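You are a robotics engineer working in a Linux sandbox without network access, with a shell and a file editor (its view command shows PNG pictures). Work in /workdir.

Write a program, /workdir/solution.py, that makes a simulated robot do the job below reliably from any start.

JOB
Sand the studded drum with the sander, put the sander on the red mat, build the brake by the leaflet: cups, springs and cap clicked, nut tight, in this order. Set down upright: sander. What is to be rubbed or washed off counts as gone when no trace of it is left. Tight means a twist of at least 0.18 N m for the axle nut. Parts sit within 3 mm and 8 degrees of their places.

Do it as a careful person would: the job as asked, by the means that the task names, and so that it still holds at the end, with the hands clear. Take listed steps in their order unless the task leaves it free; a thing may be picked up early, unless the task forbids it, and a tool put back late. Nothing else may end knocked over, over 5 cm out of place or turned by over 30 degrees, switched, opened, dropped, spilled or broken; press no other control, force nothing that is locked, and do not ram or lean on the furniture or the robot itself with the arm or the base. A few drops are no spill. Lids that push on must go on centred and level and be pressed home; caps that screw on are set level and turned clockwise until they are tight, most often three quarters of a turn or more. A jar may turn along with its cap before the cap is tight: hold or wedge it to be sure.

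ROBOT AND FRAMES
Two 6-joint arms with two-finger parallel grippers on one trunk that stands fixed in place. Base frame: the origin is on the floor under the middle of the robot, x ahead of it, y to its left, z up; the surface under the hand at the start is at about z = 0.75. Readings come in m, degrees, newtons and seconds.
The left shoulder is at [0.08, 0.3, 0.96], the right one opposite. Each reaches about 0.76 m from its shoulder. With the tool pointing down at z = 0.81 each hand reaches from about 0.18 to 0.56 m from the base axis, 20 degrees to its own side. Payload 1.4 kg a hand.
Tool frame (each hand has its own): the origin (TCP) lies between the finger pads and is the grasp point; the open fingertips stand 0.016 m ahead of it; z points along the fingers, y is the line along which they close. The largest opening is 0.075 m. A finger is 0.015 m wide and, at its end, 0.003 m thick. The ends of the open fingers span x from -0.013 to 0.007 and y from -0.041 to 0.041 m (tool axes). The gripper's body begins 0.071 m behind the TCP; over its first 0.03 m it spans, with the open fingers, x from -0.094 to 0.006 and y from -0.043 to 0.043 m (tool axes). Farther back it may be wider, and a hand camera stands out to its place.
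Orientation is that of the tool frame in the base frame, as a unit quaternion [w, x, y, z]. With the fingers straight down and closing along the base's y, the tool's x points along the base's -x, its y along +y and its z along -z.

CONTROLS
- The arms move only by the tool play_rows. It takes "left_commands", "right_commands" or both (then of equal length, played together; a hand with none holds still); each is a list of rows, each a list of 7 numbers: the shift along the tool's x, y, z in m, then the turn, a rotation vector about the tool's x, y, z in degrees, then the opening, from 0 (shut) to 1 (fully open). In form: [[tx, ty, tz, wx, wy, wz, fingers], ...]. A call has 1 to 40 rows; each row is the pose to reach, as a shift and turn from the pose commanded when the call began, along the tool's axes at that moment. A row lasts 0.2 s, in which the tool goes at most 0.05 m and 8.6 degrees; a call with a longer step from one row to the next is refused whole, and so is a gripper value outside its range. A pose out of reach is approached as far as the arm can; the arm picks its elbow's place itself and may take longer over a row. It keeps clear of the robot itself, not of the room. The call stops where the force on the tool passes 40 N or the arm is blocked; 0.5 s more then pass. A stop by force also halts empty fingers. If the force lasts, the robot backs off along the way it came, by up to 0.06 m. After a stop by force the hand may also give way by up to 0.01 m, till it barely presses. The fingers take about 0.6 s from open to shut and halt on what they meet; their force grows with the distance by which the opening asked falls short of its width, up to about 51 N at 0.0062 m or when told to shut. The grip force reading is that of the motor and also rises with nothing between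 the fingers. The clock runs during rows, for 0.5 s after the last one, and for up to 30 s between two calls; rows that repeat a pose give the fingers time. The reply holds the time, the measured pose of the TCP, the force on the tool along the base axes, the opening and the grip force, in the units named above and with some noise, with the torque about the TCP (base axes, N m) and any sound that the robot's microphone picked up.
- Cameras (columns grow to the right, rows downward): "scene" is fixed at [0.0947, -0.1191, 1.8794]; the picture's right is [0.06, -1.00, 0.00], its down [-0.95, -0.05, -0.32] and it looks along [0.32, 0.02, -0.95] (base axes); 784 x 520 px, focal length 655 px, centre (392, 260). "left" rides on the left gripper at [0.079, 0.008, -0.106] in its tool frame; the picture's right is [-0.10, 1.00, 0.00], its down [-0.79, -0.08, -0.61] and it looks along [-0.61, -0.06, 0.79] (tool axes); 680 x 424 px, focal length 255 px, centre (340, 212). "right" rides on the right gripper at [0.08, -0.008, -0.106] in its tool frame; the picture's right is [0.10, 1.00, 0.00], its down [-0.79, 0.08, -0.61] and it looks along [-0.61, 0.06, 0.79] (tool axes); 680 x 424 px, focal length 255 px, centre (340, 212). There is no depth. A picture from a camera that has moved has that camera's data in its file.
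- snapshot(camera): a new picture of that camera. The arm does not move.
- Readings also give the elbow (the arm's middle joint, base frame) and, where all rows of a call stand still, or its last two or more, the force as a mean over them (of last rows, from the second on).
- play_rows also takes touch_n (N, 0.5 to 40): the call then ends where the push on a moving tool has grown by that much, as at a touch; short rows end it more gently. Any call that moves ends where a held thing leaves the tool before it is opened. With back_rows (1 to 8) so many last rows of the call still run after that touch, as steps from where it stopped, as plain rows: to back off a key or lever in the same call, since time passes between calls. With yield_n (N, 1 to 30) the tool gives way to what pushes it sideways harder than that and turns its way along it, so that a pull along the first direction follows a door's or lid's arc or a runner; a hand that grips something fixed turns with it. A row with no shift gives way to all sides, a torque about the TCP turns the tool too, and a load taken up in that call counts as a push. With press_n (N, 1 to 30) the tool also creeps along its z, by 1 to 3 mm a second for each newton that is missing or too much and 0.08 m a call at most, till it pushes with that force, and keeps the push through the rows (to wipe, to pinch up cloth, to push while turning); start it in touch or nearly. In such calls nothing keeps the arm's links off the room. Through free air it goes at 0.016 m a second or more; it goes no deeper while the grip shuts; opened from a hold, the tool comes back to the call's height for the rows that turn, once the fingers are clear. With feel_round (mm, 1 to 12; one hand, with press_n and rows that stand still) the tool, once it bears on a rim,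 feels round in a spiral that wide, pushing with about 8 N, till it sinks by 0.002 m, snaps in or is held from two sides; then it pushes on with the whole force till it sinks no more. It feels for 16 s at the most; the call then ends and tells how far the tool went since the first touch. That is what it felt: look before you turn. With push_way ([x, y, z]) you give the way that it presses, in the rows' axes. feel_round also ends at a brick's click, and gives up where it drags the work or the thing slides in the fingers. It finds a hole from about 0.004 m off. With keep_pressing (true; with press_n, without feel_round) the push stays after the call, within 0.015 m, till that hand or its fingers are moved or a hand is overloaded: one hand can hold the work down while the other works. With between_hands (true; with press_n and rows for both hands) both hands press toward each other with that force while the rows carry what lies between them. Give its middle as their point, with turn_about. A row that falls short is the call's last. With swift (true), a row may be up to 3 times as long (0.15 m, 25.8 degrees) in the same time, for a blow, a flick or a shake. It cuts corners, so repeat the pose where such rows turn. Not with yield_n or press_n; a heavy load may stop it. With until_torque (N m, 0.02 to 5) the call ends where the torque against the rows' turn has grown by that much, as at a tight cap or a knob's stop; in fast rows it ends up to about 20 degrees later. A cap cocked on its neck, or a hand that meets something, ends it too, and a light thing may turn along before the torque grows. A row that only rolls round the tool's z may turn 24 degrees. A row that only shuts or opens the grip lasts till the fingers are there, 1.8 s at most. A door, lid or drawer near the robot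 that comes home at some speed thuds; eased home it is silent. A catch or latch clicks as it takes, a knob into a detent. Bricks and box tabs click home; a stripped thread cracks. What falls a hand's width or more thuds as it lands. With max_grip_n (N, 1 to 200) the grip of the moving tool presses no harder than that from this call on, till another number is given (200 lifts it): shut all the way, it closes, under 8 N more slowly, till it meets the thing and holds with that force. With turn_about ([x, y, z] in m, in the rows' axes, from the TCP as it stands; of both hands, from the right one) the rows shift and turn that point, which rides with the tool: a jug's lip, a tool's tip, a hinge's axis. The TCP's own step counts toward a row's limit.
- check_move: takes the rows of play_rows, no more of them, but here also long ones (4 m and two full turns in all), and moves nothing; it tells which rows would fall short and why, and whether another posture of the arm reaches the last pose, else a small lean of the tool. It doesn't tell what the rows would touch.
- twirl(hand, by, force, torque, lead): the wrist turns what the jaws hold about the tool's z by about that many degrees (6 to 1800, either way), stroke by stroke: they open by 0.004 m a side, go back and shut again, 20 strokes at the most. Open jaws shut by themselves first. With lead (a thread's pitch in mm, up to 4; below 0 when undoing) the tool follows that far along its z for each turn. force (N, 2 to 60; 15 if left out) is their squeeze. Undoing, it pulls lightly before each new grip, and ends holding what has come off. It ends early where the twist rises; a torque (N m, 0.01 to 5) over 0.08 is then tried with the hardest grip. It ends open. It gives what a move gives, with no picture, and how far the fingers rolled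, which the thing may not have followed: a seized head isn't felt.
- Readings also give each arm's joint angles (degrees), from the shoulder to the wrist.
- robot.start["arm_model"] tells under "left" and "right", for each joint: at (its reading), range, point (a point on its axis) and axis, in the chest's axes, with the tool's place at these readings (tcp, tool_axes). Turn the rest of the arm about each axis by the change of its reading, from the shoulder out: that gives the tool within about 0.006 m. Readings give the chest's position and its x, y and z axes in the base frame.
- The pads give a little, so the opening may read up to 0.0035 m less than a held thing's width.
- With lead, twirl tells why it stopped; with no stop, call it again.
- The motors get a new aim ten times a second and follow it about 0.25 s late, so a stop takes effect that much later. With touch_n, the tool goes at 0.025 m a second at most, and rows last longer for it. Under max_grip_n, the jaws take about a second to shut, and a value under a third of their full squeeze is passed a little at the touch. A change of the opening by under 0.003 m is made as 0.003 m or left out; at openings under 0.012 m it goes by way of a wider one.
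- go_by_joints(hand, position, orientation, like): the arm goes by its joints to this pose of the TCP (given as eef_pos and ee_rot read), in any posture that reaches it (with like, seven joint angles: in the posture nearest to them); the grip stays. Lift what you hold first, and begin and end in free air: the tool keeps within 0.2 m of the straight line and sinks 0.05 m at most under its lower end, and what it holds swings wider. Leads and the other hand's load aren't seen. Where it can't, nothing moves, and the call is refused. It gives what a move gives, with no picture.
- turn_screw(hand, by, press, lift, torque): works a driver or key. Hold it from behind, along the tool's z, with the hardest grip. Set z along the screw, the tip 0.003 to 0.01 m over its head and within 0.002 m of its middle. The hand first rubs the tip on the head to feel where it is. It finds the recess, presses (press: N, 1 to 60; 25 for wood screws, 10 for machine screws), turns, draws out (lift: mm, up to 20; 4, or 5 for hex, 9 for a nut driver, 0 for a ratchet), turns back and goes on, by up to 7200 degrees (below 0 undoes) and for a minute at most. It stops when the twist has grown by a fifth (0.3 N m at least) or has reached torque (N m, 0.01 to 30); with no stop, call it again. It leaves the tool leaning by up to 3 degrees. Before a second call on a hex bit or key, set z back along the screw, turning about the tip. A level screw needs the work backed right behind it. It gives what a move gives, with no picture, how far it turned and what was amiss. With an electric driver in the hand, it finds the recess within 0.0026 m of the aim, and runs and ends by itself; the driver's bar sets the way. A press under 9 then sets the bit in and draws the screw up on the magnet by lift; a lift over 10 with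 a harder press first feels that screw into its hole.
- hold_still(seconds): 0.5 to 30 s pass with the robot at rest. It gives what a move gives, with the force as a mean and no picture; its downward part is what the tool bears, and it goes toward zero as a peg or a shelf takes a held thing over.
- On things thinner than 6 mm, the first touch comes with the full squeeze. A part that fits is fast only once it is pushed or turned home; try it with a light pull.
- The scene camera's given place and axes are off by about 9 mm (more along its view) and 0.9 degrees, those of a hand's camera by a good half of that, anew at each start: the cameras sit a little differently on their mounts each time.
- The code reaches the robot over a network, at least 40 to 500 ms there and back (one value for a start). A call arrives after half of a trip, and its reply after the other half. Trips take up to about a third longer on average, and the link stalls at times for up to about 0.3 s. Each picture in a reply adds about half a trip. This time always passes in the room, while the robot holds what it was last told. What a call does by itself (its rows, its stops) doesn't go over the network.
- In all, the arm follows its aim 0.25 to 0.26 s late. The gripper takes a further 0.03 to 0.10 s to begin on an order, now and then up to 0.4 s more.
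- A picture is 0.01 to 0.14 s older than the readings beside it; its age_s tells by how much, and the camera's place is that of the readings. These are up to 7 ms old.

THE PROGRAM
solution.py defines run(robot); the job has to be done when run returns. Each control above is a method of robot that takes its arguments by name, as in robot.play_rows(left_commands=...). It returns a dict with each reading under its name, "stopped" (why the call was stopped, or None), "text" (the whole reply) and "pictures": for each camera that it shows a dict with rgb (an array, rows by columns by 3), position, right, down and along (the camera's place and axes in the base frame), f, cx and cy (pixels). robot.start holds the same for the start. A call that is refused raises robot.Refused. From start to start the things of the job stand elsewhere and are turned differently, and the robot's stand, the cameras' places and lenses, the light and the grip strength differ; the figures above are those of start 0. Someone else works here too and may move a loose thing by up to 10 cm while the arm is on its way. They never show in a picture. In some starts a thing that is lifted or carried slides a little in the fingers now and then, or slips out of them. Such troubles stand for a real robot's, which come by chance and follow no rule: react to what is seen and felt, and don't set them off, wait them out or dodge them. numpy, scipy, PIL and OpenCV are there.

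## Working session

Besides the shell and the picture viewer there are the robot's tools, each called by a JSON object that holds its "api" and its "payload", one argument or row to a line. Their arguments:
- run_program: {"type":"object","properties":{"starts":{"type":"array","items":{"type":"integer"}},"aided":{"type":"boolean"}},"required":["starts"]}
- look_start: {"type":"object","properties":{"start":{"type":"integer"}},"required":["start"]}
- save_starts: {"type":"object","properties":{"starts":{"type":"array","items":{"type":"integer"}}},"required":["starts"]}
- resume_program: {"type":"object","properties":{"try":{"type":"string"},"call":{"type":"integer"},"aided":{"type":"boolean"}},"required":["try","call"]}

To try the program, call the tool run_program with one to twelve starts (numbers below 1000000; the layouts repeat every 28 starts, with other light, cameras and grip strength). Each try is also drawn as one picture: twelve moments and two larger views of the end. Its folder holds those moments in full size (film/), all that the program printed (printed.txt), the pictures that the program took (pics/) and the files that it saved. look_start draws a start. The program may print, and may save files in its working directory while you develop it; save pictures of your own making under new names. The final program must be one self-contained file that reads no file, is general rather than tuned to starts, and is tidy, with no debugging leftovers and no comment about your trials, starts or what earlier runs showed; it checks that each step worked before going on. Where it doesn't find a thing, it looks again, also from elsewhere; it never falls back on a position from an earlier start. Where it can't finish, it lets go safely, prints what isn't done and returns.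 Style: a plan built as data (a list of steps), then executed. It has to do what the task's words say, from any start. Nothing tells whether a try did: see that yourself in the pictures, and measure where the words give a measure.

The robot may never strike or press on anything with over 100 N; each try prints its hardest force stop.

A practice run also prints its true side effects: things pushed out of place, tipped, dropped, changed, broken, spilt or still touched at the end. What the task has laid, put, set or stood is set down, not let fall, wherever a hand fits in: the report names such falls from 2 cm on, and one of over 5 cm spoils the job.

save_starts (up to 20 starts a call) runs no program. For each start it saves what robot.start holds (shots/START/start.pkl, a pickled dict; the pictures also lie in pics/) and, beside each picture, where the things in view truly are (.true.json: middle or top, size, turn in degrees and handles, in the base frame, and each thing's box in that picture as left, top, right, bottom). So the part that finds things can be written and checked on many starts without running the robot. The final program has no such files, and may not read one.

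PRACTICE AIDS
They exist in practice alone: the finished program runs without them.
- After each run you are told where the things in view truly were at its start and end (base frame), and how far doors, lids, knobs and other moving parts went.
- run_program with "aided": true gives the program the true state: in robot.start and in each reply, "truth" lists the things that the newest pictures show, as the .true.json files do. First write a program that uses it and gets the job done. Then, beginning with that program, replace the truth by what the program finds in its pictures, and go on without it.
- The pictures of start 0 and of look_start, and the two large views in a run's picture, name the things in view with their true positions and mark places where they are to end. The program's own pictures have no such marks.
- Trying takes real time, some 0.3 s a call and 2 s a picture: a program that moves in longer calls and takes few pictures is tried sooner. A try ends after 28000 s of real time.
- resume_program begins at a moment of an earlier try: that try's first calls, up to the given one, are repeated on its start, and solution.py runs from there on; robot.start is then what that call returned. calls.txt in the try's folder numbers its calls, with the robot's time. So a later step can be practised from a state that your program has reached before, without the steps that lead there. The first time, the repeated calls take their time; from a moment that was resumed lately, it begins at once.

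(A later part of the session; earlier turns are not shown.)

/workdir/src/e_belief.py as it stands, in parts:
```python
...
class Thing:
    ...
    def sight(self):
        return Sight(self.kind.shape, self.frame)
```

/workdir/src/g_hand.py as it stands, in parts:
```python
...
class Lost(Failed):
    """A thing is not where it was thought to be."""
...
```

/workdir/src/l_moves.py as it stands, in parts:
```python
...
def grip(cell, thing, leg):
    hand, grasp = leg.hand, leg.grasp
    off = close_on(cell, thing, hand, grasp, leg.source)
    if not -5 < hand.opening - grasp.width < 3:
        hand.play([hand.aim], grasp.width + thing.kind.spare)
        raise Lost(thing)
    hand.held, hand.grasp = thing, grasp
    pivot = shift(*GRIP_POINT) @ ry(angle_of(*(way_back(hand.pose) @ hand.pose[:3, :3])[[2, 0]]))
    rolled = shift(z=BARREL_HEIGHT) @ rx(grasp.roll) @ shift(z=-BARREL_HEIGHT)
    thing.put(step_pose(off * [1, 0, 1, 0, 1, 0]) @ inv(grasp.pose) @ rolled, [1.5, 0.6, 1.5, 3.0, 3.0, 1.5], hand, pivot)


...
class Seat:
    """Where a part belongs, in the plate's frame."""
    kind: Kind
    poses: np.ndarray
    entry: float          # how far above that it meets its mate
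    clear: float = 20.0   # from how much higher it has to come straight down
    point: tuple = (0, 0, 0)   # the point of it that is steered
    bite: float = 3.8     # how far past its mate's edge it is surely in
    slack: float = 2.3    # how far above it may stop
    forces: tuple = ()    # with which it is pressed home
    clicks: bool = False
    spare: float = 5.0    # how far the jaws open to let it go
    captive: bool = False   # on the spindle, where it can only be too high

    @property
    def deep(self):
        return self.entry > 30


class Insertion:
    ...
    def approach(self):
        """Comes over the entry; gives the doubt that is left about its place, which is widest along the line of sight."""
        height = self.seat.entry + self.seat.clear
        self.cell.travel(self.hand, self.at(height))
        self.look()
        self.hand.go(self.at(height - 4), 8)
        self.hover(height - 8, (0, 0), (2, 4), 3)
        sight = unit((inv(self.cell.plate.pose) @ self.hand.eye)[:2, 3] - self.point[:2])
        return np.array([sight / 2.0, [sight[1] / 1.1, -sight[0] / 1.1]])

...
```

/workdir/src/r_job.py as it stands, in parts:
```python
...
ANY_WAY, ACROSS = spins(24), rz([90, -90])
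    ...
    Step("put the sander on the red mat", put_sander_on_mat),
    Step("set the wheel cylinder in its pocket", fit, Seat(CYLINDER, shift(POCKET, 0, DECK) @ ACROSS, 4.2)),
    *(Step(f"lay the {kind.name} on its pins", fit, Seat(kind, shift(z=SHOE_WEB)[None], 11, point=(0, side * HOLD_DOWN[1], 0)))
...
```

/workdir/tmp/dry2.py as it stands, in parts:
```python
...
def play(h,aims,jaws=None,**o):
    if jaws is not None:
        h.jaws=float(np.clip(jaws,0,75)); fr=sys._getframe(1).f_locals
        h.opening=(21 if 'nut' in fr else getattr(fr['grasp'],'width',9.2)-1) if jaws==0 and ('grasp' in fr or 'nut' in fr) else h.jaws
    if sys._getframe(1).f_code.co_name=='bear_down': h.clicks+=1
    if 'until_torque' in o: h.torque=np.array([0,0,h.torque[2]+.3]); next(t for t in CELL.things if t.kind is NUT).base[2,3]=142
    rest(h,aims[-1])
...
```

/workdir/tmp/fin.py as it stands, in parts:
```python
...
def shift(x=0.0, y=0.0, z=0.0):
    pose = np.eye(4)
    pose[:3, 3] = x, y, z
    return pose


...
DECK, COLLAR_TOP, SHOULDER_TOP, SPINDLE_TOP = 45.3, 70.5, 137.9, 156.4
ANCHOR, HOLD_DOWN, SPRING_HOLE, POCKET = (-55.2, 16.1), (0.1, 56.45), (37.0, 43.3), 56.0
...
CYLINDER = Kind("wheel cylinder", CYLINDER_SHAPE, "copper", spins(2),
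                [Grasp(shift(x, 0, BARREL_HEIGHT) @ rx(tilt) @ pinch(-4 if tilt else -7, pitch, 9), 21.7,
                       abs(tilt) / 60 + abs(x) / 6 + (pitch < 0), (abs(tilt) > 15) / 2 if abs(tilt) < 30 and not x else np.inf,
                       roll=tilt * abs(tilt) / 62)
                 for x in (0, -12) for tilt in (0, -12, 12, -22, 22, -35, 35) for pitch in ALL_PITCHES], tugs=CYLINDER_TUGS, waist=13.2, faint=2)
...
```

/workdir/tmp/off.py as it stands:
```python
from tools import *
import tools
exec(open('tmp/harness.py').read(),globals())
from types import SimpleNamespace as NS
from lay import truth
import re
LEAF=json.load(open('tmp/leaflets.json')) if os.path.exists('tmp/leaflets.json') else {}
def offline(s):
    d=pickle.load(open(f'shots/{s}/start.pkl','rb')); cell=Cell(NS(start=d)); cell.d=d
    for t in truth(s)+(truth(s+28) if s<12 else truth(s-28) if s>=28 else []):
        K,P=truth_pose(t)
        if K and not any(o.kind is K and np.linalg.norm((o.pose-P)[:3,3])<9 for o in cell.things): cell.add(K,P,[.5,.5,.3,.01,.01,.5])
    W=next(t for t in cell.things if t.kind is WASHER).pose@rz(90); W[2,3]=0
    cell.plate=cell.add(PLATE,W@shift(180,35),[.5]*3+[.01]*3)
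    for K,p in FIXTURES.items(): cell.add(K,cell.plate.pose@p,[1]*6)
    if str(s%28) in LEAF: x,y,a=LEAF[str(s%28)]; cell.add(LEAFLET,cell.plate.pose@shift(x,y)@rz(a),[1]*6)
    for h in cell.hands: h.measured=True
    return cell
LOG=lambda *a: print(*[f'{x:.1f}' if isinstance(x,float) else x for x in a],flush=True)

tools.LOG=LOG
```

```bash
cd /workdir && cat src/j_cell.py src/k_route.py src/i_kinds.py
```

```text
# ---------------------------------------------------------------------------------------------
# The cell: both hands and all known things; looking and travelling.
# ---------------------------------------------------------------------------------------------

# What belongs to the work station, in the plate's frame: two fixtures, and the neighbouring job with its leaflet.
FIXTURES = {RACK: shift(70, 200), STAND: shift(-180, -35)}
KEEP_OUT = np.concatenate([cloud(prism(box(*plan), 0, height, GREY).faces, 8) for plan, height in
                          (((-150, 40, -900, -540), 145), ((80, 260, -1000, -725), 280))])
ROUND_SPINDLE = cloud(prism(ring(25), DECK, SPINDLE_TOP + 20, GREY).faces, 6)   # kept clear of till a hand is measured
LOOSE_IN_HAND = np.array([0.5, 0.1, 0.5, 1.0, 2.5, 0.7])
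SLID_IN_HAND = np.array([3.0, 0.3, 3.0, 2.0, 8.0, 2.0])
NUDGED = np.array([8.0, 8.0, 0.0, 0.0, 0.0, 6.0])


def unroll(spring, picture, eye, pose, hiders):
    """A coil looks the same however it is rolled: rolls a spring to where its hooks show, and tells whether it did."""
    rolls = np.arange(-180, 180, 6)
    points = apply(inv(eye) @ pose @ rx(rolls), HOOK_LINE).reshape(-1, 3)
    redness = np.log(picture.smooth + 8) @ np.float32(PAINTS["red"])
    on, beside = (picture.sample(picture.project(points[:, None] + np.c_[ring(radius), np.zeros(16)]), redness)
                  for radius in (1.1, 4.5))
    ridges = (np.percentile(on, 85, axis=1) - np.percentile(beside, 65, axis=1)) * 2
    shown = (picture.shows(points) & ~hidden(points, apply(inv(eye), hiders))
             & ~hidden(3 * points, apply(inv(eye) @ pose, SPRING_COIL.faces)))
    scores = np.where(shown, ridges.clip(0, 1) - 0.3, 0).reshape(len(rolls), -1).sum(1)
    scores = ndimage.uniform_filter1d(scores, 3, mode="wrap")
    if scores.max() > 1 and abs(rolls[scores.argmax()]) > 20: LOG("roll", rolls[scores.argmax()], float(scores.max()), float(scores[np.abs(rolls) < 20].max()), TT(spring))
    if scores.max() < max(scores[np.abs(rolls) < 20].max(), 0.9) + 1.3:
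        return False
    spring.base = spring.base @ rx(rolls[scores.argmax()])
    return True


class Watcher:
    """The fixed camera over the bench."""

    side, held, sights, fingers = "scene", None, [], NO_FACES

    def __init__(self, robot, belief):
        self.robot, self.belief, self.told = robot, belief, Picture(robot.start["pictures"]["scene"]).told
        belief.reset("scene", [6.0, 6.0, 10.0, 0.7, 0.7, 0.7])

    def camera(self, x):
        return self.belief.stepped(x, "scene", self.told, self.told)

    @property
    def eye(self):
        return self.camera(self.belief.mean)[0]

    def snapshot(self):
        return Picture(self.robot.snapshot(camera="scene")["pictures"]["scene"])


class Cell:
    def __init__(self, robot):
        self.robot, self.belief = robot, Belief()
        self.watcher = Watcher(robot, self.belief)
        self.hands = [Hand(robot, self.belief, side) for side in SIDES]
        self.things, self.plate = [], None
        self.fitted, self.clicked = {}, set()   # the thing in each seat; the things that have clicked home
        self.lost, self.setbacks = set(), 0     # the things that have to be found again; the failed tries at this step

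    def add(self, kind, pose, sigma):
        self.things.append(Thing(self.belief, kind, pose, sigma))
        return self.things[-1]

    def the(self, kind):
        return next(thing for thing in self.things if thing.kind is kind)

    @property
    def marks(self):
        """What shows where the brake is."""
        return [thing for thing in self.things if thing.kind is DRUM and thing.holder is self.plate] or [self.plate]

    def other(self, hand):
        return self.hands[1 - self.hands.index(hand)]

    def room(self, hand, without=()):
        points = [apply(thing.pose, thing.kind.points) for thing in self.things
                  if thing not in without and not isinstance(thing.holder, Hand)]
        if self.other(hand).stays:
            points.append(self.other(hand).points)
        points.append(apply(self.plate.pose, KEEP_OUT) if self.plate else np.zeros((1, 3)))
        if self.plate and not hand.measured:
            points.append(apply(self.plate.pose, ROUND_SPINDLE))
        held = hand.held
        load = apply(inv(hand.pose) @ held.pose, held.kind.points[::len(held.kind.points) // 250 + 1]) if held else np.zeros((0, 3))
        return Room(hand, np.concatenate(points), load)

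    def travel(self, hand, goal, jaws=None):
        """Goes to a pose by a free way."""
        if not self.other(hand).parked and not self.other(hand).stays:
            self.park(self.other(hand))
        self.move(hand, goal, jaws)

    def move(self, hand, goal, jaws=None):
        opening = hand.opening if jaws is None else max(jaws, hand.opening)
        way = self.room(hand).way(hand.pose, goal, opening)
        if way is None:
            raise NoWay(f"no free way for the {hand.side} hand")
        joints = [hand.joints_for(pose) for pose in way]
        hand.parked = False
        trouble = hand.follow(joints + joints[-1:], jaws)
        LOG("moved", hand.side[0], len(joints), np.abs(hand.joints - joints[-1]).max(), np.linalg.norm((hand.pose - goal)[:3, 3]))
        if trouble or np.abs(hand.joints - joints[-1]).max() > 6:
            raise Failed(f"the {hand.side} hand was held up on its way")

    def back_off(self, hand, distance):
        hand.go(self.room(hand).clear_of(hand.pose, distance), 12)
        hand.sync()

    def park(self, hand):
        s = SIDES[hand.side]
        self.move(hand, tool_pose([260, s * 580, 220], s * 55, 28))
        hand.parked = True

    def park_all(self):
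        for hand in self.hands:
            if not hand.parked:
                self.park(hand)

    def hiders(self, camera):
        """What of the robot may hide things from a camera."""
        return np.concatenate([hand.body if hand is camera else hand.solid for hand in self.hands])

    def look(self, hand, things, reach=0, picture=None, least=0.42, spreads=SPREADS, heights=()):
        """Takes a picture and sharpens the belief by it; tells whether the things were where they are thought to be.

        heights: the last of the things is also tried at these, over the place that it was put at.
        """
        picture = picture or hand.snapshot()
        if hand.held in things:
            hand.held.loosen(LOOSE_IN_HAND)
        eye = inv(hand.eye)
        near = [thing for thing in self.things if thing not in things
                and picture.shows(apply(eye @ thing.pose, thing.kind.points[::40])).any()]
        hiders = np.concatenate([self.hiders(hand)] + [apply(thing.pose, thing.kind.shape.faces) for thing in near])

        def fitted(things, reach, limit=8):
            sights = [thing.sight for thing in things] + hand.sights
            lift = np.eye(len(self.belief.mean))[self.belief.blocks[things[-1]]][2]
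            fit = max((self.belief.fit(picture, hand.camera, sights, hiders, reach, spreads, lead * lift)
                       for lead in (0, *(heights - lift @ self.belief.mean))),
                      key=lambda fit: fit.scores[len(things) - 1] - fit.surprise / 60)
            if any(unroll(thing, picture, hand.camera(fit.mean)[0], thing.frame(fit.mean)[0], np.r_[hiders, hand.fingers])
                   for thing in things if thing.kind is SPRING):
                fit = self.belief.fit(picture, hand.camera, sights, hiders, reach, spreads)
            good = fit.surprise < limit and all(score > least - (thing is self.plate) * len(self.fitted) / 100 or count < 15
                                                for score, count, thing in zip(fit.scores, fit.counts, things))
            DEBUG(self, hand, picture, things, fit, good)
            return fit, good

        fit, good = fitted(things, reach, 8 if all(thing.holder or thing is self.plate for thing in things) else 5)
        for loose in things:
            if not good and loose is not self.plate and loose.holder in (None, hand):
                loose.loosen(SLID_IN_HAND if loose.holder else NUDGED)
                fit, good = fitted(sorted(things, key=lambda thing: thing is not loose), max(reach, 16))
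        if good:
            self.belief.accept(fit)
        return good


# ---------------------------------------------------------------------------------------------
# Routes: which hand takes a thing by which grasp, and where it is set down for a new grasp.
# ---------------------------------------------------------------------------------------------

REGRASP_COST = 1.5
FREE_BENCH = box(-215, 100, -390, 340)   # in the plate's frame
BEARING_TOP, COIL_FLAT = 12.0, 4.8
ACROSS_BEARING = ((0, 6.5), (0, -6.5), (8, 0), (-8, 0))


@dataclass
class Leg:
    """One carry: the thing counts as lying at `source` for the grasp, and is put at `target`."""
    hand: Hand
    grasp: Grasp
    source: np.ndarray
    target: np.ndarray
    final: bool


class Holds:
    """The cost of holding a thing at each of some places by each hand and grasp; rough until it is checked."""

    def __init__(self, rooms, pairs, places, spare, costs=0.0, rise=0.0):
        self.rooms, self.pairs, self.places = rooms, pairs, places
        self.openings = np.minimum([grasp.width + spare for _, grasp in pairs], FULL_OPENING)
        self.grasps = np.array([grasp.pose for _, grasp in pairs])
        self.lifts = np.array([shift(z=grasp.above * bool(rise)) for _, grasp in pairs])
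        self.costs = np.zeros((*places.shape[:2], len(pairs))) + costs
        for (hand, room), place in itertools.product(rooms.items(), range(len(places))):
            own = np.array([pair[0] is hand for pair in pairs])
            self.costs[place][:, own] += room.bounds(self.tools(places[place, :, None], own), self.openings[own], rise)
        self.checked = self.costs == np.inf
        self.best = self.costs.min(1)

    def tools(self, poses, pairs):
        return self.lifts[pairs] @ poses @ self.grasps[pairs]

    def turn(self, place, pair):
        return self.costs[place, :, pair].argmin()

    def pose(self, place, pair):
        return self.places[place, self.turn(place, pair)]

    def check(self, place, pair):
        """Makes a cost exact; tells whether it was so already."""
        key = place, self.turn(place, pair), pair
        if self.checked[key]:
            return True
        self.costs[key] += self.rooms[self.pairs[pair][0]].crowding(self.tools(self.places[key[:2]], pair), self.openings[pair]) - 0.15
        self.checked[key], self.best[place, pair] = True, self.costs[place, :, pair].min()
        return False

    def choose(self):
        """The best hand, grasp and pose of the thing for the first place, or None."""
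        while not self.check(0, self.best[0].argmin()):
            pass
        pair = self.best[0].argmin()
        LOG("choose", self.best[0, pair], self.pairs[pair][0].side, lean(self.pairs[pair][1].pose))
        return (*self.pairs[pair], self.pose(0, pair)) if self.best[0, pair] < np.inf else None


def best_hold(cell, thing, grasps, spare):
    rooms = {hand: cell.room(hand, [thing]) for hand in cell.hands}
    pairs = [(hand, grasp) for hand in cell.hands for grasp in grasps]
    costs = [grasp.cost + hand.parked / 2 for hand, grasp in pairs]
    hold = pairs and Holds(rooms, pairs, (thing.pose @ thing.kind.turns)[None], spare, costs).choose()
    if not hold:
        raise Failed(f"no hand can get at the {thing.kind.name}") if thing in cell.fitted.values() else Lost(thing, "is out of reach")
    return hold


def bench_spots(cell, thing, allowed=lambda spot: True):
    """Poses in which a thing can lie on an open part of the bench, each with its cost."""
    others = np.concatenate([apply(other.pose, other.kind.points[::4])[:, :2] for other in cell.things if other is not thing])
    size = np.linalg.norm(thing.kind.points - thing.kind.middle, axis=1).max()
    low, high = FREE_BENCH[0] + size / 3, FREE_BENCH[2] - size / 3
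    grid = apply(cell.plate.pose, np.mgrid[low[0]:high[0]:15, low[1]:high[1]:15, 0:1].reshape(3, -1).T)[:, :2]
    space = cKDTree(others).query(grid)[0] - size
    reach = np.min([np.abs(np.linalg.norm(grid - shoulder(side)[:2], axis=1) - 380) for side in SIDES], 0)
    costs = np.clip(1 - space / 45, 0, None)
    spots, taken = [], []
    for k in np.argsort(costs + reach / 400):
        if space[k] > 8 and len(taken) < 10 and all(np.linalg.norm(grid[k] - place) > 70 for place in taken) and allowed(grid[k]):
            taken.append(grid[k])
            yaws = np.arange(0, 360 / (2 if thing.kind in (CYLINDER, SANDER) else 1), 30) if len(thing.kind.turns) < 4 else [0]
            spots += [(shift(*grid[k]) @ rz(yaw) @ lying(thing.kind, 0), costs[k]) for yaw in yaws]
    return spots


def spots_for(cell, thing):
    """Where a thing can be set down for a new grasp."""
    kind = thing.kind
    spots = bench_spots(cell, thing)
    if kind is CYLINDER:
        spots += [(cell.plate.pose @ shift(x, y, DECK) @ rz(yaw), 0.5)
                  for x in (-30, 30) for y in (-42, 42) for yaw in range(0, 180, 15)]
    if kind is SPRING:
        spots += [(pose @ rx(48), cost) for pose, cost in spots[:36]]
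        for bearing in (other for other in cell.things if other.kind is BEARING and not other.holder):
            room, top = cell.room(cell.hands[0], [thing, bearing]), shift(*apply(bearing.pose, [0, 0, BEARING_TOP + COIL_FLAT]))
            poses = [top @ rz(yaw) @ shift(*aside) @ rx(roll)
                     for roll, end in ((0, 180), (60, 360)) for yaw in range(0, end, 30) for aside in ACROSS_BEARING]
            spots += [(pose, 0.3) for pose in poses if room.gap(apply(pose, kind.points[::5])) > 8]
    return spots


def route(cell, thing, goals, rise, strictness=4.0):
    """The first leg of the best way to bring a thing to one of some poses, or None; seats are entered from a rise."""
    kind, holder = thing.kind, thing.holder
    rooms = {hand: cell.room(hand, [thing]) for hand in cell.hands}
    pairs = [(hand, grasp) for hand in cell.hands for grasp in kind.grasps]
    if holder in cell.hands:
        pairs += [(holder, holder.grasp), (holder, replace(holder.grasp, pose=inv(thing.pose) @ holder.pose))]
    own_costs = np.array([grasp.cost for _, grasp in pairs])
    last_costs = np.array([grasp.last for _, grasp in pairs])
    ends = Holds(rooms, pairs, np.array([goals]), *((3, last_costs, rise) if rise else (kind.spare,)))
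    first = Holds(rooms, pairs, (thing.pose @ kind.turns)[None], kind.spare, own_costs)
    if holder in cell.hands:
        first.costs[:], first.checked[:] = np.inf, True
        first.costs[0, 0, -2:] = strictness * (0.2 if holder.grasp.above else 1), 0   # as it was meant, and as it is
        if twist(pairs[-1][1].pose, holder.grasp.pose) > 25:
            first.costs[0, 0, -2] = np.inf
        first.best = first.costs.min(1)
    spots, spot_costs = zip(*spots_for(cell, thing))
    stops = Holds(rooms, pairs, np.array(spots)[:, None] @ kind.turns, kind.spare)
    retake = np.where(np.arange(len(pairs)) < 2 * len(kind.grasps), own_costs, np.inf)
    for count in itertools.count():
        to_go, tables = ends.best[0], []
        for _ in range(3):
            takes = stops.best + (retake + to_go)
            puts = stops.best + (takes.min(1) + spot_costs + REGRASP_COST)[:, None]
            tables.append((to_go, takes, puts))
            to_go = np.minimum(to_go, puts.min(0))
        pair = (first.best[0] + to_go).argmin()
        total = first.best[0, pair] + to_go[pair]
        if total == np.inf:
            return None
        steps = [(first, 0, pair)]
        for direct, takes, puts in tables[::-1]:
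            if puts[:, pair].min() < direct[pair]:
                spot = puts[:, pair].argmin()
                steps += [(stops, spot, pair), (stops, spot, takes[spot].argmin())]
                pair = steps[-1][2]
        steps.append((ends, 0, pair))
        if all([holds.check(place, pair) for holds, place, pair in steps]):
            holds, place, pair = steps[1]
            LOG("route", kind.name, total, count, *[f"{pairs[p][0].side[0]}{p % len(kind.grasps)}@{h.pose(s, p)[:3, 3].round().astype(int)}:{h.best[s, p]:.1f}" for h, s, p in steps])
            return Leg(*pairs[pair], first.pose(0, pair), holds.pose(place, pair), holds is ends)


# ---------------------------------------------------------------------------------------------
# Kinds of things, and the ways to take hold of them.
# ---------------------------------------------------------------------------------------------


@dataclass(eq=False)
class Grasp:
    pose: np.ndarray    # of the tool, in the thing's frame
    width: float
    cost: float = 0.0
    last: float = 0.0   # the further cost of fitting the thing with this grasp
    above: float = 0.0  # how far above its seat the thing has to be let go
    roll: float = 0.0   # how far the jaws roll the thing about its x as they shut


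@functools.cache
def pinch(floor, pitch, depth=11.0):
    """The tool at a pitch, gripping the z axis `depth` ahead of the TCP, with the fingertips down to floor."""
    pose = ry(180 - pitch) @ shift(z=-depth)
    return shift(z=floor - apply(pose, FINGER_CORNERS)[:, 2].min()) @ pose


def touch(height, pitch, opening=0.0):
    """The tool at a pitch, with the lower edge of its fingertips at a height on the z axis."""
    return Grasp(shift(z=height) @ ry(180 - pitch) @ shift(*-TIP_EDGE), opening, (pitch / 30) ** 2)


TIP_EDGE = np.array([4.6, 0.0, 16.7])
PITCHES = (0, 10, 20, 28, 35, 42, 48, 54, 61, 66)
ALL_PITCHES = (-42, -30, -15, *PITCHES)   # what lies close to the robot is taken with the fingers pointing back


def upright_grasps(width, floor, depth=11.0, cost=0.0, **costs):
    return [Grasp(pinch(floor, pitch, depth), width, cost + (pitch < 0), **costs) for pitch in ALL_PITCHES]


def spins(count):
    return rz(np.arange(count) * 360 / count)


# Paints: the mix of the logarithms of red, green and blue that is about 1 higher on a thing than on the bench.
PAINTS = {"olive": (-10.8, 24.7, -14.8), "white": (0.5, 0.6, 0.9), "grey": (-3.0, 0, 3.0), "shiny": (-0.9, 0.5, 1.9), "black": (-1.7, -0.3, 1.1),
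          "dark": (-0.9, -0.4, 0.1), "red": (1.9, -3.8, 1.9), "yellow": (-2.2, 4.4, -2.2), "brass": (-5.5, 11, -5.5),
          "tan": (2.5, 1.5, 0), "rust": (3.0, 0, -2.0), "copper": (4.5, -14, 9.5)}


@dataclass(eq=False)
class Kind:
    name: str
    shape: Shape
    paint: str
    turns: np.ndarray   # under which it looks the same
    grasps: list = ()
    spare: float = 12.0  # how much wider than itself the jaws come down on it
    weight: float = 0.0
    touches: list = ()   # of the fingertips, to press it home
    tugs: list = ()      # pinches that are good only to draw it along
    lies: list = (np.eye(4),)   # the poses in which it rests
    faint: int = 1              # how hard it is to tell by its paint
    nearby: list = (np.eye(4),)   # the steps from a place that its paint shows, at which its edges are tried
    waist: float = np.inf       # beyond this, along its x, it is dark

    def points(self):
        size = np.ptp(self.shape.faces)
        return cloud(self.shape.faces, 1.6 if size < 150 else 2.2 if size < 300 else 8)

    def middle(self):
        return (self.points.min(0) + self.points.max(0)) / 2


def shoe_grasps(face):
    """Across the rim and lining; face: -1 for the shoe that lies turned over."""
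    return [Grasp(rz(face * angle) @ shift(y=-69.8 * face) @ rz(way) @ pinch(3.6, pitch), 6.0, abs(angle) / 80 + (pitch < 0))
            for angle in (-26, -13, 13, 26) for way in (0, 180) for pitch in ALL_PITCHES[:-2]]


def spring_grasps():
    """The coil has six flats; a grip on two of them cannot roll."""
    rolls = {30: 0.0, 90: 0.0, 150: 0.0, 120: 1.5, 50: 1.0, 72: 1.0, 108: 1.0, 15: 1.5, 0: 1.5}
    return [Grasp(shift(x) @ rx(roll) @ pinch(floor, pitch, 13), 9.6, abs(x) / 60 + (3 + floor) / 3 + rolls[abs(roll)],
                  0.0 if abs(roll) == 30 else np.inf)
            for roll in {sign * roll for roll in rolls for sign in (1, -1)}
            for x, floor in ((0, -3), (0, -1.5), (-12, -3), (-12, -1.5), (-20, -3), (-20, -1.5), (-25, -3), (0, 0))
            for pitch in PITCHES[1:-2]]


SPRING_TUGS = [Grasp(shift(x) @ rx(roll) @ rz(skew) @ pinch(-4, pitch, 14), width + abs(skew) * slope, abs(skew) / 60 + abs(x) / 30)
               for x, width, slope in ((0, 22, 0.5), (-14, 22, 0.5), (-32, 20, 0.3), (-39, 20, 0.15))
               for roll in (72, -72, 120, -120, 180) for skew in range(-70, 71, 10) for pitch in (20, 35, 42, 46, 50)]
CYLINDER_TUGS = [Grasp(shift(-15, 0, BARREL_HEIGHT) @ rx(tilt) @ rz(skew) @ ry(180 - pitch) @ shift(z=-13), 16 + abs(skew) / 4,
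                       abs(tilt) / 60 + abs(skew) / 30)
                 for tilt in range(-60, 61, 10) for skew in (0, -10, 10, -20, 20) for pitch in range(6, 87, 8)]


PLATE = Kind("plate", PLATE_SHAPE, "olive", spins(1))
LEAFLET = Kind("leaflet", LEAFLET_SHAPE, "white", spins(1), nearby=[shift(x, y) for x in (-25, 0, 25, 50) for y in (-25, 0, 25)])
RACK = Kind("rack", RACK_SHAPE, "tan", spins(2))
STAND = Kind("stand", STAND_SHAPE, "tan", spins(2))
MAT = Kind("red mat", MAT_SHAPE, "red", spins(2))
SANDER = Kind("sander", SANDER_SHAPE, "yellow", spins(2),
              [Grasp(rz(90) @ pinch(18, pitch, 6), 57.0, last=abs(pitch - 30) / 15) for pitch in PITCHES]
              + upright_grasps(28, 18, 6, last=2.5))
CYLINDER = Kind("wheel cylinder", CYLINDER_SHAPE, "copper", spins(2),
                [Grasp(shift(x, 0, BARREL_HEIGHT) @ rx(tilt) @ pinch(-4 if tilt else -7, pitch, 9), 21.7,
                       abs(tilt) / 60 + abs(x) / 6 + (pitch < 0), (abs(tilt) > 15) / 2 if abs(tilt) < 30 and not x else np.inf,
                       roll=tilt * abs(tilt) / 62)
                 for x in (0, -12) for tilt in (0, -12, 12, -22, 22, -35, 35) for pitch in ALL_PITCHES], tugs=CYLINDER_TUGS, waist=13.2, faint=2)
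RIGHT_SHOE = Kind("right shoe", SHOE_SHAPE, "black", spins(1), shoe_grasps(1), lies=[shift(z=14)])
LEFT_SHOE = Kind("left shoe", SHOE_SHAPE.placed(rx(180)), "black", spins(1), shoe_grasps(-1), lies=[shift(z=14)])
SHOES = (RIGHT_SHOE, LEFT_SHOE)
CUP = Kind("cup", CUP_SHAPE, "brass", spins(24),
           [grasp for floor in (2.5, 5) for grasp in upright_grasps(17, floor, cost=floor / 10)]
           + upright_grasps(17, 8, 13, cost=1.0, last=2.0, above=5.5),
           touches=[touch(12, pitch) for pitch in PITCHES[1:]])
SPRING = Kind("spring", SPRING_SHAPE, "red", spins(2), spring_grasps(), 7.0, lies=[shift(z=5.2) @ rx(72), shift(z=16.2)], tugs=SPRING_TUGS,
              touches=[replace(straddle, pose=rx(roll) @ rz(skew) @ straddle.pose, cost=straddle.cost + abs(skew) / 30 + abs(roll) / 15)
                       for skew in (0, -15, 15, -30, 30) for roll in (0, -8, 8) for pitch in PITCHES[1:]
                       for straddle in [touch(3.5, pitch, 6.0 / np.cos(np.radians(skew)))]])
BEARING = Kind("bearing", BEARING_SHAPE, "grey", spins(24), upright_grasps(42, 2.5) + upright_grasps(42, 7, 13, cost=0.5, above=7.0),
               touches=[touch(12, pitch, 29) for pitch in PITCHES])
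SPACER = Kind("spacer", SPACER_SHAPE, "dark", spins(24), upright_grasps(26.7, 20, 6))
DRUM = Kind("drum", DRUM_SHAPE, "grey rust", spins(4), 
            [Grasp(rz(skew) @ grasp.pose, grasp.width, abs(skew) / 30) for skew in (0, -12, 12) for grasp in upright_grasps(55.6, 73, 5)],
            faint=2, nearby=rz(np.arange(0, 90, 18)))
WASHER = Kind("washer", WASHER_SHAPE, "grey shiny", spins(24), 
              upright_grasps(32, -1.5, 13, above=4.0) + upright_grasps(32, 0, 13, cost=0.5, above=2.5), 8.0,
              lies=[np.eye(4), shift(z=12)])
NUT = Kind("nut", NUT_SHAPE, "brass", spins(6), upright_grasps(21.8, 2.5))
CAP = Kind("cap", CAP_SHAPE, "grey shiny", spins(24), upright_grasps(49.7, 10, 8), touches=[touch(30, pitch) for pitch in PITCHES[1:]],
           tugs=[Grasp(shift(x) @ pinch(floor, pitch, 14), 50, abs(x) / 8) for x in (0, -4, -8) for floor in (12, 16, 19) for pitch in range(50, 61, 2)])



def tipped(kind, roll, width, floor, turns=1):
    """The kind of a thing that has fallen over about its x; it is taken along that axis."""
    shape = kind.shape.placed(rx(roll))
    grasps = [replace(grasp, pose=rz(way) @ grasp.pose) for way in (90, -90) for grasp in upright_grasps(width, floor)]
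    points = shape.faces.reshape(-1, 3)
    shape = shape.placed(shift(0, -(points[:, 1].min() + points[:, 1].max()) / 2, -points[:, 2].min()))
    return Kind(kind.name, shape, kind.paint, spins(turns), grasps, waist=kind.waist, faint=kind.faint)


TIPPED = (tipped(CUP, 90, 17, 2.5, 2), tipped(NUT, 90, 25, 4, 2), tipped(SPACER, 90, 26.7, 6, 2), tipped(CYLINDER, 94.5, 37.9, 4),
          tipped(SANDER, 93, 60, 8), tipped(SANDER, 180, 60, 10, 2))
```

```bash
cd /workdir && cat src/h_room.py src/m_sand.py src/o_nut.py
```

```text
# ---------------------------------------------------------------------------------------------
# Room: what stands in the arms' way, and ways round it.
# ---------------------------------------------------------------------------------------------


def cloud(faces, spacing=3.0):
    """Points all over some triangles."""
    counts = np.ceil(np.linalg.norm(faces - np.roll(faces, 1, 1), axis=2).max(1) / spacing + 1e-6).astype(int)
    points = []
    for n in np.unique(counts):
        shares = np.array([(i, j, n - i - j) for i in range(n + 1) for j in range(n + 1 - i)]) / n
        points.append((shares @ faces[counts == n]).reshape(-1, 3))
    points = np.concatenate(points)
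    return points[np.unique(np.round(points / spacing * 1.2).astype(int), axis=0, return_index=True)[1]]


FINGER_CLOUDS = {s: np.r_[cloud(shape.faces[shape.faces[..., 2].min(1) > -4], 2.2), cloud(shape.faces, 7)]
                 for s, shape in FINGERS.items()}
FINGER_CORNERS = np.unique(FINGERS[1].faces.reshape(-1, 3), axis=0)
HAND_BALLS = np.array([(x, y, -86, 15) for x in np.linspace(-81, -7, 6) for y in np.linspace(-30, 30, 5)]
                      + [(x, y, -62, 9) for x in np.linspace(-72, -3, 6) for y in (-25, 25)]
                      + [(-44, y, z, 38) for y, z in ((-12, -115), (12, -115), (0, -140), (0, -166))]
                      + [(x, 0, -114, 14) for x in (10, 30, 50)] + [(84, y, -112, 24) for y in (-8, 8)], float)
ALL_ROUND = unit(cloud(prism(box(-1, 1, -1, 1), -1, 1, GREY).faces, 0.6))
ARM_RADIUS, WAY_MARGIN = 42.0, 18.0
PLATFORM = np.array([168.0, 132.0])   # x of the front edge and z of the top of the robot's own stand


def finger_points(opening):
    return np.concatenate([points + [0, s * opening / 2, 0] for s, points in FINGER_CLOUDS.items()])


def finger_height(poses, opening):
    """How high the fingers' lowest point is over the bench."""
    up = poses[..., 2, :3].copy()
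    up[..., 1] = -np.abs(up[..., 1])
    return (up @ FINGER_CORNERS.T).min(-1) + up[..., 1] * opening / 2 + poses[..., 2, 3]


def way_back(pose):
    """The way back from a pose of the tool: as upright as the jaws allow."""
    closing = pose[..., :3, 1]
    return unit(UP - closing * closing[..., 2:])


def backed(pose, distance):
    moved = pose.copy()
    moved[..., :3, 3] += way_back(pose) * distance
    return moved


def strain(joints):
    """The cost of a posture: near the arm's full stretch, near a joint's end, or far twisted."""
    room = np.minimum(joints - JOINT_RANGE[0], JOINT_RANGE[1] - joints)
    ends = (np.clip(1 - room / [20, 20, 35, 20, 20, 15], 0, 1) ** 2).sum(-1) * 3
    return np.nan_to_num(ends + np.abs(joints[..., 4] - 90) / 90 + np.abs(joints[..., 5]) / 150, nan=np.inf, posinf=np.inf)


class Room:
    """The obstacles for one hand, as points; load: points of what it holds, in the tool's frame."""

    def __init__(self, hand, points, load=np.zeros((0, 3))):
        self.side, self.load, self.shunned = hand.side, load, hand.shunned
        self.unfoot, self.error = inv(hand.foot(hand.belief.mean)), hand.error(hand.belief.mean)
        self.tree = cKDTree(points, balanced_tree=False, compact_nodes=True)

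    def gap(self, points, radii=0.0, far=20.0):
        bound = far + np.max(radii)
        distances = self.tree.query(points, eps=0.05, distance_upper_bound=bound)[0]
        return (distances.clip(0, bound) - radii).min(-1, initial=far)

    def joints(self, poses):
        """The joint angles for poses; NaN where the arm cannot take them or the hand meets the robot or the bench."""
        joints = inverse(self.side, self.unfoot @ poses)
        both = np.stack([joints, joints - self.error])
        fits = np.asarray(((both > JOINT_RANGE[0] + 2) & (both < JOINT_RANGE[1] - 2)).all((0, -1)))
        centres, radii = apply(poses[fits], HAND_BALLS[:, :3]), HAND_BALLS[:, 3]
        stand = np.linalg.norm(np.maximum(centres[..., ::2] - PLATFORM, 0), axis=-1)
        foot = np.linalg.norm(np.maximum(centres - shoulder(self.side), [-np.inf, -np.inf, 0]), axis=-1) - 108
        fits[fits] = (np.minimum.reduce([stand, foot, centres[..., 2] + 8]) - radii).min(-1) > 3
        return np.where(fits[..., None], joints, np.nan)

    def arm_gap(self, poses, joints):
        elbow, wrist, swing = (link[..., :3, 3] for link in link_poses(self.side, joints)[2:5])
        centres = np.concatenate([np.linspace(elbow, wrist, 8), np.linspace(wrist, swing, 3)[1:]])
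        return np.minimum(self.gap(np.moveaxis(centres, 0, -2), ARM_RADIUS),
                          self.gap(apply(poses, HAND_BALLS[:, :3]), HAND_BALLS[:, 3]))

    def free(self, poses, opening):
        """The least free space round the arm, the fingers and the load, for each of some poses."""
        joints = self.joints(poses)
        points = apply(poses, np.r_[finger_points(opening)[::3], self.load])
        gaps = np.minimum.reduce([self.arm_gap(poses, np.nan_to_num(joints)), self.gap(points), points[..., 2].min(-1)])
        return np.where(np.isnan(joints).any(-1), -100.0, gaps)

    def bounds(self, poses, opening, rise=0.0):
        """What speaks against the tool's being at poses, and some way above them, as far as the arm and the bench go."""
        height = finger_height(poses, opening)
        costs, open_ones = np.full(height.shape, np.inf), (height > -0.6) & (poses[..., 2, 2] < -0.1)
        costs[open_ones] = strain(self.joints(poses[open_ones])) + np.clip(1 - height[open_ones] / 1.5, 0, None) / 2
        open_ones = costs < np.inf
        costs[open_ones] += np.where(np.isnan(self.joints(backed(poses[open_ones], 25))).any(-1), np.inf, 0)
        if rise:
            costs[open_ones] = np.maximum(costs[open_ones], strain(self.joints(shift(z=rise) @ poses[open_ones])))
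        return costs

    def crowding(self, pose, opening):
        """What speaks against a pose, and the way to it, for the things around."""
        arm = self.arm_gap(pose, self.joints(pose))
        if arm < 3:
            return np.inf
        fingers = self.gap(apply(np.stack([pose, backed(pose, 10)]), finger_points(opening)), far=6).min()
        likeness = sum(np.exp(-np.square(pose_step(inv(other) @ pose) / [30, 30, 30, 15, 15, 15]).sum()) for other in self.shunned)
        return np.inf if fingers < 1.4 else 2 * max(1 - arm / 15, 0) + 2 * max(1 - fingers / 5, 0) + 2 * likeness

    def raised(self, pose, height, opening=None):
        """The pose at no less than a height, moved aside as far as the arm and, given an opening, the room need."""
        asides = np.r_[[[0, 0]], *(ring(radius, 8) for radius in (15, 35, 60, 100, 140))]
        outward = rz(heading(pose[:3, 3] - shoulder(self.side)))
        poses = np.repeat(pose[None], len(asides), 0)
        poses[:, :3, 3] += apply(outward, np.c_[asides, np.full(len(asides), max(height - pose[2, 3], 0))])
        costs = np.linalg.norm(asides, axis=1) + np.where(np.isnan(self.joints(poses)).any(1), np.inf, 0)
        near = np.argsort(costs, kind="stable")[:17]
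        if opening is not None and costs[near[0]] < np.inf:
            costs[near] -= 4 * self.free(poses[near], opening)
        return poses[near[costs[near].argmin()]] if costs[near[0]] < np.inf else pose

    def clear_of(self, pose, distance):
        """The pose drawn back from a grasp by a distance, or by as much of it as the arm can."""
        poses = np.array([backed(pose, share * distance) for share in (1, 0.85, 0.7, 0.5, 0.3, 0)])
        return poses[np.isnan(self.joints(poses)).any(1).argmin()]

    def stretch(self, first, second):
        """Poses between two, evenly spread in the joints."""
        ends = inverse(self.side, self.unfoot @ np.stack([first, second]))
        if np.isnan(ends).any():
            return second[None]
        count = int(max(row_count(first, second, 20), np.abs(ends[1] - ends[0]).max() / 5)) + 1
        return inv(self.unfoot) @ forward(self.side, np.linspace(*ends, count + 1)[1:])

    def way(self, start, goal, opening):
        """Poses that lead to a goal, as low as the room allows; None if there is no way."""
        ends = np.stack([start, goal])
        spaces = self.free(ends, opening)
        if spaces[1] < -5:
            return None
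        best, least = None, -15.0
        for height in [None, *np.arange(ends[:, 2, 3].min() + 25, 380, 25)]:
            stops = [start, goal] if height is None else [start, *(self.raised(end, height, opening) for end in ends), goal]
            poses = np.concatenate([self.stretch(*pair) for pair in itertools.pairwise(stops)])
            distances = np.linalg.norm(poses[:, None, :3, 3] - ends[:, :3, 3], axis=2)
            needed = np.where(spaces > -100, spaces - 3 + 0.25 * distances, np.where(distances < 30, -100, WAY_MARGIN))
            gaps = self.free(poses, opening)
            spare = (gaps - needed.min(1).clip(None, WAY_MARGIN)).min()
            if spare >= 0:
                return poses
            if spare > least + 1 and gaps.min() > min(spaces.min() - 2, 3):
                best, least = poses, spare
        LOG("NARROW", least, spaces)
        return best


# ---------------------------------------------------------------------------------------------
# Sanding: the drum's cone is rubbed eighth by eighth, with the pad as flat as the arm allows.
# ---------------------------------------------------------------------------------------------

CONE_MIDDLE = np.insert(CONE.mean(0), 1, 0)
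CONE_DOWN = unit(np.insert(CONE[0] - CONE[1], 1, 0))
CONE_NORMAL = np.cross(CONE_DOWN, [0, 1, 0])
EIGHTHS = 22.5 + 45 * np.arange(8)
PAD = np.c_[box(-30, 30, -16, 16), np.zeros(4)]
RUB_FORCE, RUB_DRAG, STROKES = 7.0, 0.25, 18
RUBBED = np.array([1.5, 1.5, 0, 0, 0, 1.5])   # how far the drum may shift under a rub
RUSTY, SANDING_REACH = 0.27, 525.0


def rubbing(drum, attitudes, angle, lift=0.0):
    """Poses of the sander, in some attitudes, whose pad touches the middle of the cone at an angle."""
    place = drum.pose @ rz(angle)
    normal, corners = place[:3, :3] @ CONE_NORMAL, apply(attitudes, PAD)
    heights = corners @ normal
    heights -= heights.min(-1, keepdims=True)
    weights = np.exp(-heights / 2)
    weights /= weights.sum(-1, keepdims=True)
    contact = (weights[..., None] * (corners - heights[..., None] * normal)).sum(-2)
    poses = attitudes.copy()
    poses[..., :3, 3] = apply(place, CONE_MIDDLE) + lift * normal - contact
    return poses


def rubbing_attitude(cell, hand, drum, angle, tried):
    """The attitude of the held sander, unlike some that were tried, in which its pad lies flattest on the cone at an angle."""
    room, grasp = cell.room(hand), inv(hand.held.pose) @ hand.pose
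    pitch, swing, roll = np.mgrid[0:66:6, -40:41:10, -90:91:15].reshape(3, -1)
    attitudes = rz(heading(drum.pose[:3, 3] - shoulder(hand.side))) @ ry(180 - pitch) @ rx(swing) @ rz(roll) @ inv(grasp)
    attitudes[:, :3, 3] = 0
    tools = np.stack([rubbing(drum, attitudes, angle + aside, lift) @ grasp for aside, lift in ((-16, 7), (16, 7), (0, 25))], 1)
    slants = np.degrees(np.arccos(attitudes[:, :3, 2] @ (drum.pose @ rz(angle))[:3, :3] @ CONE_NORMAL))
    costs = strain(room.joints(tools)).max(1) + slants / 25
    for attitude in tried:
        costs += 2 * np.exp(-np.square(attitudes - attitude).sum((1, 2)) / 0.5)
    for k in np.argsort(costs)[:400]:
        if costs[k] < np.inf and room.free(tools[k], hand.opening).min() > 2.5:
            LOG("rub", angle, slants[k], pitch[k], swing[k], roll[k])
            return attitudes[k]
    raise Failed("a part of the drum is out of the sander's reach")


def rub(cell, hand, drum, angle, tried):
    sander, attitude = hand.held, rubbing_attitude(cell, hand, drum, angle, tried)
    tried.append(attitude)

    def at(aside, lift=0.0):
        return tool_for(hand, rubbing(drum, attitude, angle + aside, lift))

    cell.travel(hand, at(0, 25))
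    if not cell.look(hand, [drum, sander], 12):
        cell.travel(hand, next_view(outlooks(cell, hand, apply(drum.pose, DRUM.middle))))
        if not cell.look(hand, [drum], 24):
            raise Lost(drum)
        cell.travel(hand, at(0, 25))
    place, aims = (drum.pose @ rz(angle))[:3, :3], hand.lead(hand.line(at(0, 2), 8))
    hand.bears = apply(inv(hand.pose) @ sander.pose, [0, 0, 0])
    for stroke, aside in itertools.product(range(STROKES), (-5, 4, 13, 14)):
        way = (-1) ** stroke
        hand.push = RUB_FORCE * place @ (np.array([0, way * RUB_DRAG, 0]) - CONE_NORMAL)
        aims += hand.lead([hand.joints_for(at(way * aside))])
    hand.push = np.zeros(3)
    trouble = hand.play(aims + hand.lead([hand.joints_for(at(0, lift)) for lift in (0, 10, 25)]))
    LOG("rubbed", trouble, TT(drum))
    drum.loosen(RUBBED)
    hand.sync()


def rusty_ones(cell, hand, drum, angles):
    """Those of some eighths of the cone that are more orange than the drum's bare top."""
    slant = CONE_MIDDLE + np.outer([-7, -3, 1, 5], CONE_DOWN)
    patches = apply(rz(np.add.outer(angles, np.linspace(-15, 15, 9))), slant).reshape(len(angles), -1, 3)
    normals, tints = apply(rz(angles), [CONE_NORMAL]), np.ma.masked_all((len(angles), 1))
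    views = [outlooks(cell, hand, apply(drum.pose, patch.mean(0)), drum.pose[:3, :3] @ unit(normal[0] + UP))
             for patch, normal in zip(patches, normals)]
    for _ in range(12):
        outward = apply(drum.pose, patches[:, 0]) @ unit(drum.pose[:3, 3] - shoulder(hand.side))
        cell.travel(hand, next_view(views[np.lexsort([-outward, tints.count(1)])[0]]))
        picture = hand.snapshot()
        if not cell.look(hand, [drum], 20, picture):
            raise Lost(drum)
        eye = inv(hand.eye)
        faces = np.concatenate([hand.body, *(apply(sight.frame(cell.belief.mean)[0], sight.shape.faces)
                                             for sight in [*hand.sights, hand.held.sight, drum.sight])])

        def orange(points):
            seen = apply(eye @ drum.pose, points.reshape(-1, 3))
            red, _, blue = picture.sample(picture.project(seen)[None])[0].T
            shown = picture.shows(seen) & ~hidden(seen, apply(eye, faces), 4)
            return np.ma.array(np.log((red + 5) / (blue + 5)), mask=~shown).reshape(points.shape[:-1])

        tint = orange(patches) - np.ma.median(orange(np.c_[ring(41, 40), np.full(40, 66)]))
        tint[(unit(inv(eye @ drum.pose)[:3, 3] - patches) * normals).sum(-1) < 0.25] = np.ma.masked
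        tints = np.ma.hstack([tints, tint])
        LOG("tint", (np.ma.median(tint, 1) * 100).filled(-99).astype(int).tolist(), tint.count(1).tolist())
        if tints.count(1).min() >= 24:
            return angles[np.ma.median(tints, 1) > RUSTY]
    raise Failed("a part of the drum cannot be seen")


# ---------------------------------------------------------------------------------------------
# The nut is run down in strokes: the leaning hand swings round the spindle like a spanner.
# ---------------------------------------------------------------------------------------------

NUT_START, NUT_SEAT, SPANNER_FLOOR, SPANNER_OPENING, STROKE = 151.0, 142.0, 145.5, 36.0, 60.0
SNUG, TIGHT = 0.09, 0.25   # N m, beyond what it takes to run the nut down


def spanner_plan(cell, nut):
    """The hand that turns the nut, and its pose on the plate at the start of a stroke."""
    yaws, plans = np.arange(0, 360, 5), []
    for hand, pitch in itertools.product(cell.hands, PITCHES):
        room, poses = cell.room(hand, [nut]), rz(yaws) @ pinch(SPANNER_FLOOR, pitch)
        tools = cell.plate.pose @ poses
        costs = np.maximum(strain(room.joints(tools)), strain(room.joints(shift(z=10) @ tools)))
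        reached = costs < np.inf
        costs[reached] += np.where(room.arm_gap(tools[reached], room.joints(tools[reached])) > 8, 0, np.inf)
        worst = np.max([np.roll(costs, k) for k in range(-1, int(STROKE / 5) + 2)], 0)
        plans.append((worst.min(), hand, poses[worst.argmin()]))
    cost, hand, start = min(plans, key=lambda plan: plan[0])
    if cost == np.inf:
        raise Failed("no hand can turn the nut")
    LOG("spanner", cost, hand.side, lean(start), heading(start[:3, 2]))
    return hand, start


def tighten(cell, nut):
    hand, start = spanner_plan(cell, nut)

    def at(angle):
        return cell.plate.pose @ rz(-angle) @ start

    def angle_at(pose):
        return wrap(heading(at(0)[:3, 1]) - heading(pose[:3, 1]))

    def swing(last, pace, rest=0, **options):
        angles = np.linspace(angle_at(hand.pose), last, int(abs(last - angle_at(hand.pose)) / pace) + 2)
        return hand.follow([hand.joints_for(at(angle)) for angle in [*angles[1:], *[last] * rest]], **options)

    def twist():
        return hand.torque[2] - (np.median(running) if len(running) > 4 else 0.1)

    running, snug, firm = [], False, 0
    cell.travel(hand, cell.room(hand).clear_of(at(0), 25), SPANNER_OPENING)
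    for stroke in range(50):
        if stroke % 6 == 0:
            nut.loosen([0, 0, 1.5, 0, 0, 4])
            cell.look(hand, [*cell.marks, nut])
        if stroke == 0:
            hand.go(at(0), 8)
        first = (angle_at(nut.pose) + 5) % STROKE - 5
        swing(first, ROW_TURN)
        hand.settle(at(first), GRIP_POINT, (2.5, 3), 2)
        hand.play([hand.aim], 0)
        if not -4 < hand.opening - NUT.grasps[0].width < 4:
            raise Failed("the nut is not in the hand")
        before = angle_at(hand.pose)
        while angle_at(hand.pose) < STROKE - 6:
            last = angle_at(hand.pose)
            stopped = swing(min(last + 11, STROKE) if snug else STROKE, 6, 4 if snug else 1, until_torque=0.6)
            LOG("turn", stroke, hand.opening, angle_at(hand.pose), hand.torque[2] * 10, twist() * 10, (stopped or "")[:60], (inv(cell.plate.pose) @ nut.pose)[2, 3])
            snug = snug or bool(stopped) or twist() > SNUG
            firm += twist() > TIGHT or angle_at(hand.pose) < last + 1
            tight = firm >= 2 or twist() > 1.7 * TIGHT
            if tight:
                break
            hand.sync()
        running += [hand.torque[2]] * (not snug)
        nut.base = nut.base @ rz(before - angle_at(hand.pose))
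        let_go(hand, SPANNER_OPENING - hand.opening)
        if tight:
            break
    cell.back_off(hand, 30)
    nut.loosen([0, 0, 1.5, 0, 0, 4])
    cell.look(hand, [*cell.marks, nut])
    if not tight or (inv(cell.plate.pose) @ nut.pose)[2, 3] > NUT_SEAT + 2.5:
        raise Failed("the nut is not tight")
```

```bash
cd /workdir && cat tmp/e; python tmp/er.py 067 2>&1 | tail -40
```

```text
#!/bin/bash
cd /workdir; export OMP_NUM_THREADS=1; (echo "import sys; sys.path.insert(0,'/workdir/tmp')"; echo "from ed import *"; cat) | python -
cyl 14 mean [-0.2  0.1 -0.7] sd [1.7 0.8 1. ] 38l55:-3,-1,-1 49l59:-4,-0,-1
cup 21 mean [ 0.5 -0.3 -1.2] sd [82.2 71.6 20.5] 33l35:262,-314,69 33l26:298,107,68
spr 26 mean [-0.8  0.2  0.1] sd [0.7 0.9 2.1] 51r57:-1,1,-10
brg 14 mean [ 1.5 -0.1  0.1] sd [1.1 0.9 1. ] 35l36:4,-2,2 40r44:3,1,0
spc 13 mean [-0.3 -0.3  0.7] sd [1.1 0.5 0.8] 
obr 8 mean [ 0.6 -0.3 -0.5] sd [1.4 1.1 0.4] 33r55:-3,0,-1 43l41:2,-1,-0
wsh 7 mean [ 0.6  0.1 -0.1] sd [0.8 0.4 0.8] 
nut 7 mean [ 1.2 -0.2  0. ] sd [0.4 0.4 0. ] 
cap 6 mean [-1.1 -0.1  0.1] sd [2.4 0.4 0.5] 32l56:-7,-1,1
```

```bash
cd /workdir && tmp/e <<'EOF'
sub('l_moves','''        hand.play([hand.aim], grasp.width + thing.kind.spare)
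        raise Lost(thing)
''','''        hand.shunned.append(hand.pose)
        hand.play([hand.aim], grasp.width + thing.kind.spare)
        raise Lost(thing)
''')
sub('l_moves','''    captive: bool = False   # on the spindle, where it can only be too high
''','''    captive: bool = False   # on the spindle, where it can only be too high
    doubt: float = 2.0    # about its place in the hand, along the line of sight
''')
sub('l_moves','''np.array([sight / 2.0, [sight[1] / 1.1, -sight[0] / 1.1]])''','''np.array([sight / self.seat.doubt, [sight[1] / 1.1, -sight[0] / 1.1]])''')
sub('r_job','''Seat(CYLINDER, shift(POCKET, 0, DECK) @ ACROSS, 4.2))''','''Seat(CYLINDER, shift(POCKET, 0, DECK) @ ACROSS, 4.2, doubt=3.0))''')
EOF
tmp/b 17; OMP_NUM_THREADS=1 timeout 500 python tmp/dry2.py "[1]" "[0,1,2,3]" 2>&1 | tail -20
```

```text
!! ATTR belief sum 387
1 1:0 2:0 3:FAIL(the wheel cylinder does not go in insert run enter) 8s 145
```

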